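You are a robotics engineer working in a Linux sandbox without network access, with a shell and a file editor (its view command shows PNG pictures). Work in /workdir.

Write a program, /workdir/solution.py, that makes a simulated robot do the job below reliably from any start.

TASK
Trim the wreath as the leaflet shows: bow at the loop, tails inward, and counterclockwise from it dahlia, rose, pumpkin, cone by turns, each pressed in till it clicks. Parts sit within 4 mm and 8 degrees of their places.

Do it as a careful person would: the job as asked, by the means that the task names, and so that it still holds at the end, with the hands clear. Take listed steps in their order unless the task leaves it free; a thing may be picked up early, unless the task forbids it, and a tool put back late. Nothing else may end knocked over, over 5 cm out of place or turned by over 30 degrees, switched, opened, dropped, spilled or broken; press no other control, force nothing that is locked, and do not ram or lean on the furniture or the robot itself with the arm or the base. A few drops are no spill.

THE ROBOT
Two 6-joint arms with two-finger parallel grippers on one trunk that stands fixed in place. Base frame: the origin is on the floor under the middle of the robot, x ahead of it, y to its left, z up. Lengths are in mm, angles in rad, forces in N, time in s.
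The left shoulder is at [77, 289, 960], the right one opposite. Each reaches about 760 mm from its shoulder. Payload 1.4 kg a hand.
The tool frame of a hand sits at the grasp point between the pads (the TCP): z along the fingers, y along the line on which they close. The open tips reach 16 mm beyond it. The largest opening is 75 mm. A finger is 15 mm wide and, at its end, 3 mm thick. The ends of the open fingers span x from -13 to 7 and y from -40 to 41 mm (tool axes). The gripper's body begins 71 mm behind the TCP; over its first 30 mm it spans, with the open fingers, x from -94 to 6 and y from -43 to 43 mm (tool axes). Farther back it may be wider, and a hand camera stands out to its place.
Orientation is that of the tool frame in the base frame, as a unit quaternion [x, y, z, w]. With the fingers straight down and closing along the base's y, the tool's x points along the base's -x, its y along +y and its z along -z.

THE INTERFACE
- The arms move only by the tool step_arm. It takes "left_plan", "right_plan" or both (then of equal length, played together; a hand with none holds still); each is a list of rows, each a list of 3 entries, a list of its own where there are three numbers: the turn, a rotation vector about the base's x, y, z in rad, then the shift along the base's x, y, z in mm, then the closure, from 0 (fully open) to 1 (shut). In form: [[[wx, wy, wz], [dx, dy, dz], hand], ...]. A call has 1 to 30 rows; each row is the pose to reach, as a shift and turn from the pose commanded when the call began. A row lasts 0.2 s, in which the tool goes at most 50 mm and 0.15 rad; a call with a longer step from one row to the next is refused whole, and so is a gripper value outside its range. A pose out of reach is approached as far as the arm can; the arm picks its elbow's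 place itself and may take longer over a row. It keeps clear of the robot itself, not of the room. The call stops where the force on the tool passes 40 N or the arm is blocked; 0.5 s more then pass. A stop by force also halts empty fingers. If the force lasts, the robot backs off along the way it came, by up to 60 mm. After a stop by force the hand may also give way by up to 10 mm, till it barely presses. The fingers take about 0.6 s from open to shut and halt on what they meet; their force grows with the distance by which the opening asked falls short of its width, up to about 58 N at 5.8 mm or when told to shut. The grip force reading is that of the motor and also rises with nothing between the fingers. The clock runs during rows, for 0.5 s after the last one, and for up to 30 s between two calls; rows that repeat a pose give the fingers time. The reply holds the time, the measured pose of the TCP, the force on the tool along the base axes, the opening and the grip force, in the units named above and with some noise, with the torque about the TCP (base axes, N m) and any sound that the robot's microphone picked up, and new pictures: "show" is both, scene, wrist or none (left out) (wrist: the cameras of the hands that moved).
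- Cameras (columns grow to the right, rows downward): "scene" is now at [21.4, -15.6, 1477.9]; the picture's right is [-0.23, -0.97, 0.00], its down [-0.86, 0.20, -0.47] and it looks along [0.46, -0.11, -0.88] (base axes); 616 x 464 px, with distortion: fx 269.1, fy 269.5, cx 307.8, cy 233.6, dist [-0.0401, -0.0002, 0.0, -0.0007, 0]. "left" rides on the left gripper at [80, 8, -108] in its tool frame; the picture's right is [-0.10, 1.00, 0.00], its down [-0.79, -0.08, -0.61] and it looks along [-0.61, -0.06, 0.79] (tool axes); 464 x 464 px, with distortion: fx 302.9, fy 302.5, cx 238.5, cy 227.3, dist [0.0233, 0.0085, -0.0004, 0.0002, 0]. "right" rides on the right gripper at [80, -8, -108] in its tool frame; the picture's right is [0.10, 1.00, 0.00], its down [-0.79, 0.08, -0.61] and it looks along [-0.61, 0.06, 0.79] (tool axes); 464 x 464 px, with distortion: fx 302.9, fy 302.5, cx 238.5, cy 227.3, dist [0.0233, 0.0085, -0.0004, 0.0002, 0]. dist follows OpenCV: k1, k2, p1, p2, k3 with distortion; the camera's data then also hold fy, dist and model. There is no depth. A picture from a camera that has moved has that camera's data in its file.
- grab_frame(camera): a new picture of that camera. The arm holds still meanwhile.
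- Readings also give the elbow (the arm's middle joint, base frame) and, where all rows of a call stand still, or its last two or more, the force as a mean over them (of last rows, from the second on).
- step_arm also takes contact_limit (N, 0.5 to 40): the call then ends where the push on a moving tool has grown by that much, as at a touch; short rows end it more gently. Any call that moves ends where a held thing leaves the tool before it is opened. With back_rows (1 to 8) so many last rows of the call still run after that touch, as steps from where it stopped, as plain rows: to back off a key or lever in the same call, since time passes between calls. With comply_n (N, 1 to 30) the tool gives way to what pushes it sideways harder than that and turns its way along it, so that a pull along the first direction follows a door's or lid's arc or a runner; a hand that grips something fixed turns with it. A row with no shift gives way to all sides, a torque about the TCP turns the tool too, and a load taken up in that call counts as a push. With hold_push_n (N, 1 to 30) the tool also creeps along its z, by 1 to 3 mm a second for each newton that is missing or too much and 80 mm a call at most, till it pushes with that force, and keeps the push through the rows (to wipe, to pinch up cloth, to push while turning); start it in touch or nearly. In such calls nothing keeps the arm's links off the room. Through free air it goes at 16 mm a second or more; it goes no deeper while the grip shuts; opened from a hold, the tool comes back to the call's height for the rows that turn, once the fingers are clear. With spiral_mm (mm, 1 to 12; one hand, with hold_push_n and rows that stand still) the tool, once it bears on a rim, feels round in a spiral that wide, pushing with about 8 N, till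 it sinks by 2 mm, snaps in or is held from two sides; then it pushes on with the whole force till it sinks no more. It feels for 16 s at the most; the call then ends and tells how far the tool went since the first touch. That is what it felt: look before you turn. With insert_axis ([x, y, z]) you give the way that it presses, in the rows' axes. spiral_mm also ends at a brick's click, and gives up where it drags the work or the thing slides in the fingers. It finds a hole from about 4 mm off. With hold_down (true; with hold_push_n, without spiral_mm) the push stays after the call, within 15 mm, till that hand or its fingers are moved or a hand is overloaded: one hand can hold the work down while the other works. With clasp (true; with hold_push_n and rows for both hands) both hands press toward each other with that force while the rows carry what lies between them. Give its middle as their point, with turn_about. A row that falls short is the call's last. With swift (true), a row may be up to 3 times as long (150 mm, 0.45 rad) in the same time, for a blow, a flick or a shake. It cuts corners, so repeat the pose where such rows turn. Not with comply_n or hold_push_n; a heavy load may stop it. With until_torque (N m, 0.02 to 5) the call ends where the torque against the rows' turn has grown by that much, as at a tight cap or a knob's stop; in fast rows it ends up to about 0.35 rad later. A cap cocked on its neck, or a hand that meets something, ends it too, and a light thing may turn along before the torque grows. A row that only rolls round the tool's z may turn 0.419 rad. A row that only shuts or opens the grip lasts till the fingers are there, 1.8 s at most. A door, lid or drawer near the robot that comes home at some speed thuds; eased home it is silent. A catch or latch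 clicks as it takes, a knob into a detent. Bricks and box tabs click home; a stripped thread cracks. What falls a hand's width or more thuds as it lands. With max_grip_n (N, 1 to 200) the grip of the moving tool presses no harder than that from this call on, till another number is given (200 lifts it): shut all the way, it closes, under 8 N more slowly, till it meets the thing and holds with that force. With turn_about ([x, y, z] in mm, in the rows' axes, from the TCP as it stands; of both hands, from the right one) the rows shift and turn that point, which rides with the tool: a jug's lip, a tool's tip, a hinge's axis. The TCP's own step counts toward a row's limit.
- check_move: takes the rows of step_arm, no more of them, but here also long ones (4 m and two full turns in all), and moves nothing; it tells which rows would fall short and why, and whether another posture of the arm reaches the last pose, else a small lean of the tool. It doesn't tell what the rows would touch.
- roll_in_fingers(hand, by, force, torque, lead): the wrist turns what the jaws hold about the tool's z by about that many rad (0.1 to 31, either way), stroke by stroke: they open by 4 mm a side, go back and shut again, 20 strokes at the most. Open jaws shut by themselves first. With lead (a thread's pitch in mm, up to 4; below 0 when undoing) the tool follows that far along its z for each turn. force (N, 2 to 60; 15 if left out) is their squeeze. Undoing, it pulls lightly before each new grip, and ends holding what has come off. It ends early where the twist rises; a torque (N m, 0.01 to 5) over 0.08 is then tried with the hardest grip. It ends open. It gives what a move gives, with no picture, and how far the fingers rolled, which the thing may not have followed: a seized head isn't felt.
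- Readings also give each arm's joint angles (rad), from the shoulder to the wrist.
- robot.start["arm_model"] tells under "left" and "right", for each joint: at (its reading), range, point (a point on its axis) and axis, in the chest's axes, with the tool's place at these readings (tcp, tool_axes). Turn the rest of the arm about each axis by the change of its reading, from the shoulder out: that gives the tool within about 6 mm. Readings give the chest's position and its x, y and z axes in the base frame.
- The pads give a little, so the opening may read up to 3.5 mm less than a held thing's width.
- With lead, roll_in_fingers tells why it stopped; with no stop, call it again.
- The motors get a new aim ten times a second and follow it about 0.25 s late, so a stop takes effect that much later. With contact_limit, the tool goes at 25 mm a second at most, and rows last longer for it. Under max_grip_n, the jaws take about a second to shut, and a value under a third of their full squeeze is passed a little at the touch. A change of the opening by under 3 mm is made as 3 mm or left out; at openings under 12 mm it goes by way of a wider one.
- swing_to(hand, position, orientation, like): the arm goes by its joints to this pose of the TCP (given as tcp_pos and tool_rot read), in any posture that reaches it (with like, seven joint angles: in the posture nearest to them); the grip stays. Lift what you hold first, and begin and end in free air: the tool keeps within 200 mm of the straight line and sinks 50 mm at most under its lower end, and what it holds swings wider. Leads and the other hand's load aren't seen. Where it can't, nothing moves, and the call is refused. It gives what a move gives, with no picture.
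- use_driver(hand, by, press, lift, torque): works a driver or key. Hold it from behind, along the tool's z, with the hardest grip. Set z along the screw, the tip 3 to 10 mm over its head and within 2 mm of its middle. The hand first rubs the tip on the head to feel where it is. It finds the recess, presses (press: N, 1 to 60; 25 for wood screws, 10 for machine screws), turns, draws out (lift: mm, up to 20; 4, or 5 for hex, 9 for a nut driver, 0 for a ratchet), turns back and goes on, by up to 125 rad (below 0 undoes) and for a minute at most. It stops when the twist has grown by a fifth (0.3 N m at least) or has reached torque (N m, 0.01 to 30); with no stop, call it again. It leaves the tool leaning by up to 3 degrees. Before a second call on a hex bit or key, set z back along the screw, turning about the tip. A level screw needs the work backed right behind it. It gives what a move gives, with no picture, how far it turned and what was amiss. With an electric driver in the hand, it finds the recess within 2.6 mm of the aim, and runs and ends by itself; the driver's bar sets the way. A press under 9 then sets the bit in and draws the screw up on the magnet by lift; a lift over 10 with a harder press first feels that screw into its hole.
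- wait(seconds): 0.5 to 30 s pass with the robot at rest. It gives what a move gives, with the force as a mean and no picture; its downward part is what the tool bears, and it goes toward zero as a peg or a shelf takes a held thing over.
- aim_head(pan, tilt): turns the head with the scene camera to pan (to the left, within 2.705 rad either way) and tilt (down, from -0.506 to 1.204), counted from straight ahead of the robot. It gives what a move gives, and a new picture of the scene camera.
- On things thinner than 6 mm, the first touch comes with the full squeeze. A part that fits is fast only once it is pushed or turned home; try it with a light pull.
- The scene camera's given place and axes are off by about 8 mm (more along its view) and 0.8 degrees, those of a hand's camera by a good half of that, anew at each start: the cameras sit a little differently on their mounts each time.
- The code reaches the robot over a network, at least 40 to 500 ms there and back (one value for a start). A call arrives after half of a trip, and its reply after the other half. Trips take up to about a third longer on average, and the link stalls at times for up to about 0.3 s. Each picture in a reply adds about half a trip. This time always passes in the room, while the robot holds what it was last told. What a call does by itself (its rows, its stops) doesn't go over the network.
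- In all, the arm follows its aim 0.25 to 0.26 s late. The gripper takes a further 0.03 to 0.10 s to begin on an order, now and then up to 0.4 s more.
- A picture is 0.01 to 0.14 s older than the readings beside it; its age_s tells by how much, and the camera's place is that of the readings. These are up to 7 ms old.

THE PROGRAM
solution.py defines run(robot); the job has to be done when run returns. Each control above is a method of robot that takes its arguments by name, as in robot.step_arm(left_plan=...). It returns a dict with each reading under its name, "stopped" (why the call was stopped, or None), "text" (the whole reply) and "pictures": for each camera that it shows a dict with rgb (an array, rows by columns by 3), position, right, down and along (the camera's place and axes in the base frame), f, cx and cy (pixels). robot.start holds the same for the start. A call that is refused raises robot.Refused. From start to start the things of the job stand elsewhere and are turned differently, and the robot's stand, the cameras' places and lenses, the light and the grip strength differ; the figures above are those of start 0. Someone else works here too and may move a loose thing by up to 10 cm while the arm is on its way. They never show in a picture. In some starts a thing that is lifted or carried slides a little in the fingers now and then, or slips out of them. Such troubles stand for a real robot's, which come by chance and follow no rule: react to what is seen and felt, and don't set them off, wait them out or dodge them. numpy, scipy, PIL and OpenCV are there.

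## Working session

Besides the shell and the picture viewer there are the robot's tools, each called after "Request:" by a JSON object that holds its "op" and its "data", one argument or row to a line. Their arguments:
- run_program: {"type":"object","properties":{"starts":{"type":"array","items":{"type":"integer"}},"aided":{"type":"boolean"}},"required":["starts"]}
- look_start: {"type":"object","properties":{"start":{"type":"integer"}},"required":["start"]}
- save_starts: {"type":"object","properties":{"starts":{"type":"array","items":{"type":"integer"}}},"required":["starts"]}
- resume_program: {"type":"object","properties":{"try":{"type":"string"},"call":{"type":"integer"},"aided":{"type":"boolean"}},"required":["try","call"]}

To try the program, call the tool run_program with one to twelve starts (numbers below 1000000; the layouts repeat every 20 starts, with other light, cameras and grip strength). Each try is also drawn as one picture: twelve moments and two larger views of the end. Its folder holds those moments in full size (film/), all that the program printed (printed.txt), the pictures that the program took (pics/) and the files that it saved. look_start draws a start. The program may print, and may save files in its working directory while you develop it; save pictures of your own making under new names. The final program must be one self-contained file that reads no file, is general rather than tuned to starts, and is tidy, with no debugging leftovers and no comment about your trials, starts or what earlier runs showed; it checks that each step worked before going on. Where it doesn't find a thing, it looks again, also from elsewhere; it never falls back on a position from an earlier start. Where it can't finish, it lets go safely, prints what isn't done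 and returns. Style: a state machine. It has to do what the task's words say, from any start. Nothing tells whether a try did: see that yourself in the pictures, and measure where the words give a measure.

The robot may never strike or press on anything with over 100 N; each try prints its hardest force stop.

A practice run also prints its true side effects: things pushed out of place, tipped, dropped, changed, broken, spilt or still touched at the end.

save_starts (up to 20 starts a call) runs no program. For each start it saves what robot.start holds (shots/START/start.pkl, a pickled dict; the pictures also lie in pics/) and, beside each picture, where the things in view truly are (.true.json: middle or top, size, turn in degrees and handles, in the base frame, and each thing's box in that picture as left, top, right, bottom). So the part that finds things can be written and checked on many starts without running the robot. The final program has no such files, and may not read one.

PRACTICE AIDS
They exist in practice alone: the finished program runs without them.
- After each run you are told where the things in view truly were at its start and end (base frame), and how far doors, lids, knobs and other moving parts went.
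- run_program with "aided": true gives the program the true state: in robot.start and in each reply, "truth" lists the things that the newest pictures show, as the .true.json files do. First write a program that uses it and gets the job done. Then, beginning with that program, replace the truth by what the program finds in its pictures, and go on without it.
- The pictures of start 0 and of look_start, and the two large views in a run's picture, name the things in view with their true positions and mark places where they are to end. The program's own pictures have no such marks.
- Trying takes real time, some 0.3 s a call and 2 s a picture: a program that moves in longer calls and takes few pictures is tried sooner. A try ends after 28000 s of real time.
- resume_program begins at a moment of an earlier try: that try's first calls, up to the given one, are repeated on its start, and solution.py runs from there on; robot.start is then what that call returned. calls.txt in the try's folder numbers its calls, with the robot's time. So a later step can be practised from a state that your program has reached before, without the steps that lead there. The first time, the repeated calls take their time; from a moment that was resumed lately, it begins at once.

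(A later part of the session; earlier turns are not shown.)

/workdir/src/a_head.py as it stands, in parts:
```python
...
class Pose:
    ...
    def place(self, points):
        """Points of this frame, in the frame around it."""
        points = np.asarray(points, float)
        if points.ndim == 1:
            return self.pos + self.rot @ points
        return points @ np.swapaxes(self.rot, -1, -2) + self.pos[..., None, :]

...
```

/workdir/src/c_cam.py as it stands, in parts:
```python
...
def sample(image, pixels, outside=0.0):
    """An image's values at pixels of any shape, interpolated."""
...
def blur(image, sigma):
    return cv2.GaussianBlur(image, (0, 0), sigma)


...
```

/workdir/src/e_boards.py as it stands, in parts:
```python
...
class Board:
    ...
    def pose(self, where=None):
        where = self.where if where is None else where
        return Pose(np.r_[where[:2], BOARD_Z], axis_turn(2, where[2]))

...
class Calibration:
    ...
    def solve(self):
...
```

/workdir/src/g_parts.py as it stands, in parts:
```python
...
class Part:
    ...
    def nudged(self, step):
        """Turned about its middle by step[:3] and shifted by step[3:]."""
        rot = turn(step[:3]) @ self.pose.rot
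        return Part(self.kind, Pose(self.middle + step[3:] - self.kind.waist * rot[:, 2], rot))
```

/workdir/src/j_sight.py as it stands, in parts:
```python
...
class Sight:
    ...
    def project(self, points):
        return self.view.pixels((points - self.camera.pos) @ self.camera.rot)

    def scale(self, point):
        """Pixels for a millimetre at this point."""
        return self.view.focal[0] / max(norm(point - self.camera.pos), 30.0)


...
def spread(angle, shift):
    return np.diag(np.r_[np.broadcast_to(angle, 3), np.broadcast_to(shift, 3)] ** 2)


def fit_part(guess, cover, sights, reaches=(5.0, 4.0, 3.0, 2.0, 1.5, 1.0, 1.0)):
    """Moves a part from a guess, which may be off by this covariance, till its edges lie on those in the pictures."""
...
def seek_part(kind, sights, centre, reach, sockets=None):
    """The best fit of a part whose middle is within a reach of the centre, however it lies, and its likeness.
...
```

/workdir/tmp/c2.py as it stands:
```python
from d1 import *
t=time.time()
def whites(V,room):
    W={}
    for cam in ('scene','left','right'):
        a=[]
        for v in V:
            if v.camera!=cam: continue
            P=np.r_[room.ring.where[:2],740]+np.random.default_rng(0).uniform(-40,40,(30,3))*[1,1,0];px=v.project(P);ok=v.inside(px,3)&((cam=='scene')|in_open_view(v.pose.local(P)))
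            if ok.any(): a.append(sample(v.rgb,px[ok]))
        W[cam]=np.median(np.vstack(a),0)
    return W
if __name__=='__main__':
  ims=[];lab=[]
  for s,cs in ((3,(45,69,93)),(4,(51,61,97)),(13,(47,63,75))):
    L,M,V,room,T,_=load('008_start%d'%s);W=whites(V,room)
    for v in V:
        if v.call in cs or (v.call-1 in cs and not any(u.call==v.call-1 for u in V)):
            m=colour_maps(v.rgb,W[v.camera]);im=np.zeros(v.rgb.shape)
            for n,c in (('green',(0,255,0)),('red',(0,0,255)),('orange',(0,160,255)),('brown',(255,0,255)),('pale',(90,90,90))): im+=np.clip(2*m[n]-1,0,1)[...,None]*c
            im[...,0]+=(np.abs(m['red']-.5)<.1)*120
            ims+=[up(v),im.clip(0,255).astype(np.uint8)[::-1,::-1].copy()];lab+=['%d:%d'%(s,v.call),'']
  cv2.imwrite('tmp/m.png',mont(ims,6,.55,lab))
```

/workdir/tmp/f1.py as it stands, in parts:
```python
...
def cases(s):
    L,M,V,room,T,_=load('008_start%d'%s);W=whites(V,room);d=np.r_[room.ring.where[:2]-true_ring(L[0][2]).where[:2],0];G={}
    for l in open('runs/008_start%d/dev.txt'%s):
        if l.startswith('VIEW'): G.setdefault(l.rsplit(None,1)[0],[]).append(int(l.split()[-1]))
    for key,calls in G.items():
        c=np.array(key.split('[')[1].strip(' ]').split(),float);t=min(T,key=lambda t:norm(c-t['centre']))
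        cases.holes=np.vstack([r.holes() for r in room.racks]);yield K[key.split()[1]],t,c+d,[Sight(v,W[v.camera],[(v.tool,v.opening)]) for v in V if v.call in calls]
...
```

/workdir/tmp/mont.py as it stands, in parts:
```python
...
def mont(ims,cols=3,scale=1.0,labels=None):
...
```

```bash
cd /workdir; cat > tmp/f2.py <<'E'
from f1 import *
from scipy.optimize import least_squares
D=[]
for s in (3,4):
    for kind,t,c,ss in cases(s):
        if kind is BOW:
            f,sc=seek_part(kind,ss[:2],np.r_[c[:2],772],[24,24,18],cases.holes);f=fit_part(f.part,spread(.2,5.),ss);D.append((f.part,ss))
p0=np.array([11,9,21,42, 0,7,29,35, 1,30,17,23,40, 2,38,19,24,39, 2,42,19,29,34, -9,0,-7,8,-47,9,-42,23,-39,14,27,24.])
def pieces(p):
    kx,ky,z0,z1=p[:4]
    knot=np.array([(x,y,z) for i,hs in ((0,(z0+3,z1-3)),(3,(z0,z1))) for z in hs for a,b in ((kx-i,ky-3-i),(kx-3-i,ky-i)) for x in (a,-a) for y in (b,-b)])
    secs=[(p[4],8,*p[5:8]),p[8:13],p[13:18],p[18:23]]
    loop=np.array([(x+s*w,y,z) for x,y,w,lo,hi in secs for s in (1,-1) for z in (lo,hi)])
    ri,ro,ti,to,no=p[23:33].reshape(5,2);zr,zt=p[33:35];mid=(ri+ro)/2;zn=zt+(zr-zt)*.2
    t1=np.array([(*a,z+s) for a,z in ((ri,zr),(mid,zr),(no,zn),(ti,zt)) for s in (0,1)]);t2=np.array([(*a,z+s) for a,z in ((ro,zr),(mid,zr),(no,zn),(to,zt)) for s in (0,1)])
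    return [knot]+[a*[1,s,1] for a in (loop,t1,t2) for s in (1,-1)]
R=[]
for part,ss in D:
    for x in ss:
        c=x.project(part.middle);r=int(62*x.scale(part.middle));o=np.round(c-r).astype(int)
        g=np.stack(np.meshgrid(np.arange(2*r),np.arange(2*r)),-1)+o
        R.append((o,2*r,sample(x.maps['red'],g,.5),sample(x.maps['green'],g,.5)))
def res(p,show=None):
    out=[(p[:35]-p0)/4];P=pieces(p);k=0
    for j,(part,ss) in enumerate(D):
        q=part.nudged(p[35+6*j:41+6*j]*[.02,.02,.02,1,1,1])
        for x in ss:
            o,n,red,green=R[k];im=np.zeros((3*n,3*n,3),np.uint8);sh=p[47+2*k:49+2*k];k+=1;out.append(sh*2)
            L=[(PEG.corners,(0,255,0)),(COLLAR.corners,(0,255,0))]+[(c,(255,0,0)) for c in P]
            for c,col in L: cv2.fillConvexPoly(im,cv2.convexHull(np.int32(16*((x.project(q.pose.place(c))+sh-o)*3+1))),col,shift=4)
            im=blur(cv2.resize(im,(n,n),interpolation=cv2.INTER_AREA).astype(np.float32)/255,.8)
            out+=[((im[...,0]-red)*(np.abs(red-.5)>.1)).ravel(),((im[...,1]-green)*(np.abs(green-.5)>.1)).ravel()]
            if show is not None: show.append(cv2.resize(np.uint8(255*np.dstack([im[...,0]*.8+im[...,1],green*.7,red]).clip(0,1))[::-1,::-1],(260,260)))
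    return np.concatenate(out)
p=np.r_[p0,np.zeros(32)]
for it in range(9):
    r=res(p);J=np.stack([(res(p+.5*e)-res(p-.5*e)).astype(np.float32) for e in np.eye(len(p))],1);w=1/(1+(r/.7)**2);w[:35]=1
    p=p-np.linalg.solve(J.T@(J*w[:,None])+np.eye(len(p))*.5,J.T@(r*w));print((r**2).sum())
print(p[:4],p[4:8],p[8:23].reshape(3,5),p[23:35],p[35:47],sep='\n')
S=[];res(p,S);cv2.imwrite('tmp/m.png',mont(S,5,1,['']*10))
E
time python3 tmp/f2.py
```

```text
10994.270338852119
8898.00054695092
7688.70601313513
7053.779657649773
6808.878578931327
6742.249817189522
6735.302623034708
6739.4116657644
6722.835742572008
[10.4   8.84 20.98 42.64]
[-0.6   8.49 26.71 35.37]
[[-0.21 24.   14.89 24.03 40.17]
 [-0.31 35.9  18.29 24.49 39.84]
 [-0.16 42.14 18.84 31.63 31.15]]
[ -9.3   -1.1   -6.07  12.26 -49.19   8.44 -43.57  26.87 -41.71  15.81  23.58  23.93]
[-1.31 -0.39 -0.27 -0.54  0.31 -0.35  0.05 -0.9  -0.04 -0.93 -0.55  0.89]
real	1m27.145s
user	1m9.461s
sys	0m8.836s
```

```bash
cd /workdir; wc -l src/*.py dev/*.py; ls runs
```

```text
  109 src/a_head.py
  124 src/b_kin.py
   63 src/c_cam.py
   99 src/d_body.py
  209 src/e_boards.py
  131 src/f_room.py
  105 src/g_parts.py
   87 src/h_space.py
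   96 src/i_pilot.py
  243 src/j_sight.py
   27 dev/S.py
   46 dev/X.py
    7 dev/build.py
   35 dev/exp1.py
   22 dev/holes.py
   94 dev/lib0.py
 1497 total
002_start1
003_start0
004_start0
004_start1
004_start19
004_start7
005_start2
006_start3
007_start7
008_start0
008_start13
008_start3
008_start4
008_start7
009_start7
010_start7
011_start7
012_start7
013_start7
014_start7
```

```bash
cd /workdir; cat src/a_head.py src/b_kin.py src/c_cam.py src/d_body.py
```

```text
"""Trims the fall wreath: dahlias, roses, pumpkins, cones and last the bow.

Lengths are in mm and angles in rad unless a name or a call of rad() says otherwise.
"""
import itertools
from dataclasses import dataclass, field

import cv2
import numpy as np
from scipy import ndimage
from scipy.spatial import ConvexHull
from scipy.spatial.transform import Rotation

rad = np.radians
UP = np.array([0.0, 0.0, 1.0])
TABLE_Z = 740.0
BOARD_Z = 758.0
HANDS = {"left": 1, "right": -1}
OTHER = {"left": "right", "right": "left"}


# ---------------------------------------------------------------- geometry

def norm(v):
    return np.linalg.norm(v, axis=-1)


def unit(v):
    v = np.asarray(v, float)
    return v / np.maximum(norm(v), 1e-9)[..., None]


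def angle_between(a, b):
    return np.arccos(np.clip((unit(a) * unit(b)).sum(-1), -1, 1))


def turn(vector):
    return Rotation.from_rotvec(vector).as_matrix()


def turn_vector(matrix):
    return Rotation.from_matrix(matrix).as_rotvec()


def axis_turn(axis, angle):
    """Rotation matrices about the x (0), y (1) or z (2) axis, one for each angle."""
    angle = np.asarray(angle, float)
    i, j = (axis + 1) % 3, (axis + 2) % 3
    out = np.zeros(angle.shape + (3, 3))
    out[..., axis, axis] = 1
    out[..., i, i] = out[..., j, j] = np.cos(angle)
    out[..., j, i] = np.sin(angle)
    out[..., i, j] = -out[..., j, i]
    return out


def apply(rot, v):
    return (rot @ np.asarray(v, float)[..., None])[..., 0]


def frame(z, y):
    """The axes with this z and a y as near to the given one as can be."""
    z = unit(z)
    x = unit(np.cross(y, z))
    return np.stack([x, np.cross(z, x), np.broadcast_to(z, x.shape)], -1)


@dataclass
class Pose:
    """A place and its axes; both may carry leading dimensions for many poses at once."""
    pos: np.ndarray
    rot: np.ndarray

    def __matmul__(self, other):
        return Pose(self.pos + apply(self.rot, other.pos), self.rot @ other.rot)

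    def __getitem__(self, index):
        return Pose(self.pos[index], self.rot[index])

    def inverse(self):
        back = np.swapaxes(self.rot, -1, -2)
        return Pose(-apply(back, self.pos), back)

    def place(self, points):
        """Points of this frame, in the frame around it."""
        points = np.asarray(points, float)
        if points.ndim == 1:
            return self.pos + self.rot @ points
        return points @ np.swapaxes(self.rot, -1, -2) + self.pos[..., None, :]

    def local(self, points):
        return self.inverse().place(points)

    def shifted(self, shift):
        pos = self.pos + shift
        return Pose(pos, np.broadcast_to(self.rot, pos.shape[:-1] + (3, 3)))

    def nudged(self, step):
        """Turned about its own origin by step[:3] and shifted by step[3:]."""
        return Pose(self.pos + step[3:], turn(step[:3]) @ self.rot)

    def towards(self, other, shares):
        shares = np.asarray(shares, float)[:, None]
        swing = turn_vector(other.rot @ self.rot.T)
        return Pose(self.pos + shares * (other.pos - self.pos), turn(shares * swing) @ self.rot)

    def gap(self, other):
        """Distance and angle to another pose."""
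        return norm(other.pos - self.pos), norm(turn_vector(other.rot @ self.rot.T))
# ---------------------------------------------------------------- arm kinematics

UPPER_ARM = 264.0
FOREARM = np.array([245.0, 0.0, 60.0])
WRIST_LINK = 74.0
FLANGE_TO_TOOL = Pose(np.array([166.3, 0.0, -44.0]), np.array([[0.0, 0, 1], [0, 1, 0], [-1, 0, 0]]))
ELBOW_STRAIGHT = np.arctan2(FOREARM[2], FOREARM[0])
JOINT_LOW = np.array([-1.9, -1.45, ELBOW_STRAIGHT + 0.12, -1.5, 0.1, -2.02])
JOINT_HIGH = np.array([1.9, 2.0, 2.95, 1.5, 3.04, 2.02])
JOINT_STIFFNESS = 1000 * np.array([80.0, 80.0, 80.0, 10.0, 10.0, 10.0])
FINGERS_DOWN = np.diag([-1.0, 1.0, -1.0])
FULL_OPENING = 75.0


def arm_base(hand):
    return np.array([60.0, 300.0 * HANDS[hand], 960.0])


def forward(hand, q):
    """The tool's pose and the places of shoulder, elbow, wrist and flange for joint angles q."""
    side = HANDS[hand]
    rot = axis_turn(2, -side * q[..., 0])
    shoulder = arm_base(hand) + 20.0 * rot[..., 0]
    rot = rot @ axis_turn(1, q[..., 1])
    elbow = shoulder + UPPER_ARM * rot[..., 2]
    rot = rot @ axis_turn(1, q[..., 2] - np.pi / 2)
    wrist = elbow + rot @ FOREARM
    rot = rot @ axis_turn(1, q[..., 3])
    flange = wrist + WRIST_LINK * rot[..., 0]
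    rot = rot @ axis_turn(2, side * (q[..., 4] - np.pi / 2)) @ axis_turn(0, -side * q[..., 5])
    return Pose(flange, rot) @ FLANGE_TO_TOOL, np.stack([shoulder, elbow, wrist, flange], -2)


def inverse(hand, tool):
    """Joint angles for a tool pose, elbow up; a pose beyond reach gets an overstretched elbow."""
    side = HANDS[hand]
    flange = tool @ FLANGE_TO_TOOL.inverse()
    offset = flange.pos - arm_base(hand)
    yaw = np.arctan2(offset[..., 1], offset[..., 0])
    m = axis_turn(2, -yaw) @ flange.rot
    pitch = (np.arctan2(-m[..., 2, 0], m[..., 0, 0]) + np.pi / 2) % (2 * np.pi) - np.pi / 2
    sway = np.arcsin(np.clip(m[..., 1, 0], -1, 1))
    roll = np.arctan2(-m[..., 1, 2], m[..., 1, 1])
    out = norm(offset[..., :2]) - 20.0 - WRIST_LINK * np.cos(pitch)
    high = offset[..., 2] + WRIST_LINK * np.sin(pitch)
    length = norm(FOREARM)
    cosine = (out ** 2 + high ** 2 - UPPER_ARM ** 2 - length ** 2) / (2 * UPPER_ARM * length)
    bend = np.arccos(np.clip(cosine, -1, 1)) - np.maximum(cosine - 1, 0)
    shoulder = np.arctan2(out, high) - np.arctan2(length * np.sin(bend), UPPER_ARM + length * np.cos(bend))
    elbow = bend + ELBOW_STRAIGHT
    return np.stack([-side * yaw, shoulder, elbow, pitch - shoulder - elbow + np.pi / 2,
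                     side * sway + np.pi / 2, -side * roll], -1)


def joint_strain(hand, q, point, force):
    """How far beyond q the soft joints have to be aimed for a point of the tool to push with this force."""
    poses = forward(hand, q + np.vstack([np.zeros(6), 1e-4 * np.eye(6)]))[0]
    places = poses.place(point)
    return (places[1:] - places[0]) @ force / 1e-4 / JOINT_STIFFNESS


def joint_room(q):
    """How far the tightest joint is from its limit."""
    return np.minimum(q - JOINT_LOW, JOINT_HIGH - q).min(-1)


def leaning(azimuth, lean, roll=0.0):
    """Tool axes with the fingers leaning from straight down towards an azimuth, the camera under them."""
    return axis_turn(2, azimuth) @ axis_turn(1, -np.asarray(lean)) @ FINGERS_DOWN @ axis_turn(2, roll)


def outward(hand, point):
    offset = np.asarray(point)[..., :2] - arm_base(hand)[:2]
    return np.arctan2(offset[..., 1], offset[..., 0])


class ArmModel:
    """How an arm and its camera truly stand for the joint angles that the motors read.

    The errors are: six joint offsets, the base's shift and tilt, the sag of four joints,
    the play of two wrist joints, and the turn and shift of the camera on its mount.
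    """
    PRIOR = np.r_[0.0, rad(0.55), np.zeros(7), rad([0.0, -1.05, 0.03, 0.0, 0.3, 0.48, 0.13, 0.14]), np.zeros(6)]
    SPREAD = np.r_[rad([0.5, 0.5, 0.5, 2.7, 2.7, 2.7]), 12.0, 12.0, 5.0,
                   rad([0.4, 0.4, 0.02, 0.03, 0.1, 0.2, 0.04, 0.05]), rad([0.35] * 3), [5.0] * 3]
    BASE_PLAY = rad(0.1)

    def __init__(self, hand, mount):
        self.hand = hand
        self.given_mount = mount
        self.errors = self.PRIOR.copy()

    def _bend(self, q, errors):
        tool, joints = forward(self.hand, q)
        weight = tool.place([-36.0, 0.0, -96.0])
        radial = unit(joints[..., 0, :] - arm_base(self.hand))
        shoulder, elbow, wrist, flange = np.moveaxis((joints * radial[..., None, :]).sum(-1), -1, 0)
        at_wrist = (weight * radial).sum(-1) - wrist + 0.25 * (flange - wrist)
        at_elbow = at_wrist + 2.0 * (wrist - elbow)
        at_shoulder = at_elbow + 3.25 * (elbow - shoulder)
        sway_axis = HANDS[self.hand] * np.cross(unit(joints[..., 3, :] - joints[..., 2, :]), np.cross(UP, radial))
        at_flange = (np.cross(UP, weight - joints[..., 3, :]) * sway_axis).sum(-1)
        torques = np.stack([at_shoulder, at_elbow, at_wrist, at_flange], -1) * 0.00981
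        bend = np.zeros(np.broadcast_shapes(q.shape, errors[..., :6].shape)) + errors[..., :6]
        bend[..., 1:5] += errors[..., 11:15] * torques
        bend[..., 3:5] += errors[..., 15:17] * np.tanh(torques[..., 2:] / 0.1)
        return bend

    def _base(self, errors):
        tilt = axis_turn(0, errors[..., 9]) @ axis_turn(1, errors[..., 10])
        return Pose(arm_base(self.hand) + errors[..., 6:9] - tilt @ arm_base(self.hand), tilt)

    def tool(self, q, errors=None):
        errors = self.errors if errors is None else errors
        return self._base(errors) @ forward(self.hand, q + self._bend(q, errors))[0]

    def mount(self, errors=None):
        errors = self.errors if errors is None else errors
        return Pose(self.given_mount.pos + errors[..., 20:], turn(errors[..., 17:20]) @ self.given_mount.rot)

    def joints(self, tool):
        """The motor angles that bring the tool truly to this pose."""
        q = inverse(self.hand, self._base(self.errors).inverse() @ tool)
        return q - self._bend(q - self._bend(q, self.errors), self.errors)
# ---------------------------------------------------------------- cameras

def given_pose(picture):
    u, _, v = np.linalg.svd(np.array([picture["right"], picture["down"], picture["along"]], float).T)
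    return Pose(np.array(picture["position"], float), u @ v)


class View:
    """A picture with its lens and the camera's pose as far as it is known."""

    def __init__(self, camera, picture):
        self.camera = camera
        self.rgb = np.ascontiguousarray(picture["rgb"])
        self.focal = np.array([picture["f"], picture.get("fy", picture["f"])], float)
        self.centre = np.array([picture["cx"], picture["cy"]], float)
        self.dist = np.array(picture.get("dist", np.zeros(5)), float)
        self.pose = given_pose(picture)
        self.q = self.tool = self.opening = None

    def pixels(self, local):
        """Pixels of points given in the camera's axes; points behind it fall far outside."""
        xy = local[..., :2] / np.maximum(local[..., 2:], 1e-3)
        xy = xy / np.maximum(norm(xy) / 2.0, 1.0)[..., None]
        x, y = xy[..., 0], xy[..., 1]
        k1, k2, p1, p2, k3 = self.dist
        r = x * x + y * y
        gain = 1 + r * (k1 + r * (k2 + r * k3))
        bent = np.stack([x * gain + 2 * p1 * x * y + p2 * (r + 2 * x * x),
                         y * gain + p1 * (r + 2 * y * y) + 2 * p2 * x * y], -1)
        return bent * self.focal + self.centre

    def project(self, points):
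        return self.pixels((np.asarray(points, float) - self.pose.pos) @ self.pose.rot)

    def rays(self, pixels):
        matrix = np.array([[self.focal[0], 0, self.centre[0]], [0, self.focal[1], self.centre[1]], [0, 0, 1]])
        flat = cv2.undistortPoints(np.asarray(pixels, float).reshape(-1, 1, 2), matrix, self.dist)[:, 0]
        return unit(np.c_[flat, np.ones(len(flat))] @ self.pose.rot.T)

    def at_height(self, pixels, z):
        rays = self.rays(pixels)
        return self.pose.pos + rays * ((z - self.pose.pos[2]) / np.minimum(rays[:, 2], -1e-3))[:, None]

    def inside(self, pixels, border=0):
        return ((pixels >= border) & (pixels <= np.array(self.rgb.shape[1::-1]) - 1 - border)).all(-1)


def sample(image, pixels, outside=0.0):
    """An image's values at pixels of any shape, interpolated."""
    flat = np.asarray(pixels, np.float32).reshape(-1, 2)
    padded = np.zeros((-(-len(flat) // 512) * 512, 2), np.float32)
    padded[:len(flat)] = flat
    values = cv2.remap(image, padded.reshape(-1, 512, 2), None, cv2.INTER_LINEAR,
                       borderMode=cv2.BORDER_CONSTANT, borderValue=(outside,) * 4)
    return values.reshape((-1,) + image.shape[2:])[:len(flat)].reshape(np.shape(pixels)[:-1] + image.shape[2:])


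def blur(image, sigma):
    return cv2.GaussianBlur(image, (0, 0), sigma)


def disc(radius):
    return cv2.getStructuringElement(cv2.MORPH_ELLIPSE, (2 * radius + 1, 2 * radius + 1))
# ---------------------------------------------------------------- moving the arms

MOST_ROWS = 30


class Body:
    """Both arms, moved by their true poses as far as the calibration knows them."""

    def __init__(self, robot):
        self.robot = robot
        self.reading = dict(robot.start)
        self.play = dict.fromkeys(HANDS, 0.0)
        self.closure = {hand: float(np.clip(1 - self.width(hand) / FULL_OPENING, 0, 1)) for hand in HANDS}
        self.models = {hand: ArmModel(hand, self.read(hand).inverse() @ given_pose(robot.start["pictures"][hand]))
                       for hand in HANDS}

    def read(self, hand):
        return Pose(np.array(self.reading[hand + "_tcp_pos"], float),
                    Rotation.from_quat(self.reading[hand + "_tool_rot"]).as_matrix())

    def width(self, hand):
        return float(self.reading[hand + "_width"])

    def force(self, hand):
        return np.array(self.reading[hand + "_wrist_force"], float)

    def q(self, hand, read=None):
        """The joint angles, with the play of the first joint taken out."""
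        return inverse(hand, self.read(hand) if read is None else read) - np.eye(6)[0] * self.play[hand]

    def tool(self, hand):
        return self.models[hand].tool(self.q(hand))

    def call(self, control, **arguments):
        before = {hand: self.q(hand)[0] for hand in HANDS}
        reply = getattr(self.robot, control)(**arguments)
        self.reading.update(reply)
        for hand in HANDS:
            slack = self.play[hand] + self.q(hand)[0] - before[hand]
            self.play[hand] = np.clip(slack, -ArmModel.BASE_PLAY, ArmModel.BASE_PLAY)
        return reply

    def look(self, hand):
        view = View(hand, self.call("grab_frame", camera=hand)["pictures"][hand])
        view.q = self.q(hand, view.pose @ self.models[hand].given_mount.inverse())
        view.opening = self.width(hand)
        return self.repose(view)

    def repose(self, view):
        """Gives a hand's picture the camera pose of the present calibration."""
        model = self.models[view.camera]
        view.tool = model.tool(view.q)
        view.pose = view.tool @ model.mount()
        return view

    def follow(self, hand, path, pace=1.0, rest=0, start=None, **options):
        """Moves through a list of joint angles; tells why it was stopped, or None.

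        The path counts from where the arm is, or, while it pushes, from the start it was aimed at.
        """
        path = np.vstack([self.q(hand) if start is None else start, path])
        fine = np.concatenate([np.linspace(a, b, 40, endpoint=False) for a, b in zip(path, path[1:])] + [path[-1:]])
        poses = forward(hand, fine)[0]
        shift = norm(np.diff(poses.pos, axis=0)) / 44.0
        swing = norm(turn_vector(poses.rot[1:] @ np.swapaxes(poses.rot[:-1], 1, 2))) / 0.135
        rows = np.r_[0, np.cumsum(np.maximum(shift, swing) / pace + 1e-9)]
        marks = np.linspace(0, rows[-1], int(np.ceil(rows[-1])) + 1)[1:]
        stations = np.stack([np.interp(marks, rows, joint) for joint in fine.T], 1)
        stations = np.vstack([stations] + [stations[-1]] * rest)
        origin = poses[0]
        for chunk in np.array_split(stations, -(-len(stations) // MOST_ROWS)):
            aims = forward(hand, chunk)[0]
            stopped = self.step(hand, aims.pos - origin.pos, turn_vector(aims.rot @ origin.rot.T), **options)["stopped"]
            if stopped:
                return stopped
            origin = aims[-1]
        return None

    def step(self, hand, shifts, turns=None, **options):
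        turns = np.zeros((len(shifts), 3)) if turns is None else turns
        plan = [[list(map(float, a)), list(map(float, b)), self.closure[hand]] for a, b in zip(turns, shifts)]
        return self.call("step_arm", **{hand + "_plan": plan}, **options)

    def straight(self, hand, goal, **options):
        here = self.tool(hand)
        count = 1 + int(here.gap(goal)[0] / 25 + here.gap(goal)[1] / 0.15)
        return self.follow(hand, self.models[hand].joints(here.towards(goal, np.arange(1, count + 1) / count)), **options)

    def settle(self, hand, goal, within=1.0, tries=4):
        """Corrects what the soft joints leave of a move; tells how far off the tool still is."""
        for attempt in range(tries):
            if self.tool(hand).gap(goal)[0] < within or self.straight(hand, goal, pace=0.3):
                break
        return self.tool(hand).gap(goal)[0]

    def grip(self, hand, opening, **options):
        self.closure[hand] = float(np.clip(1 - opening / FULL_OPENING, 0, 1))
        self.step(hand, np.zeros((2, 3)), **options)
        return self.width(hand)
```

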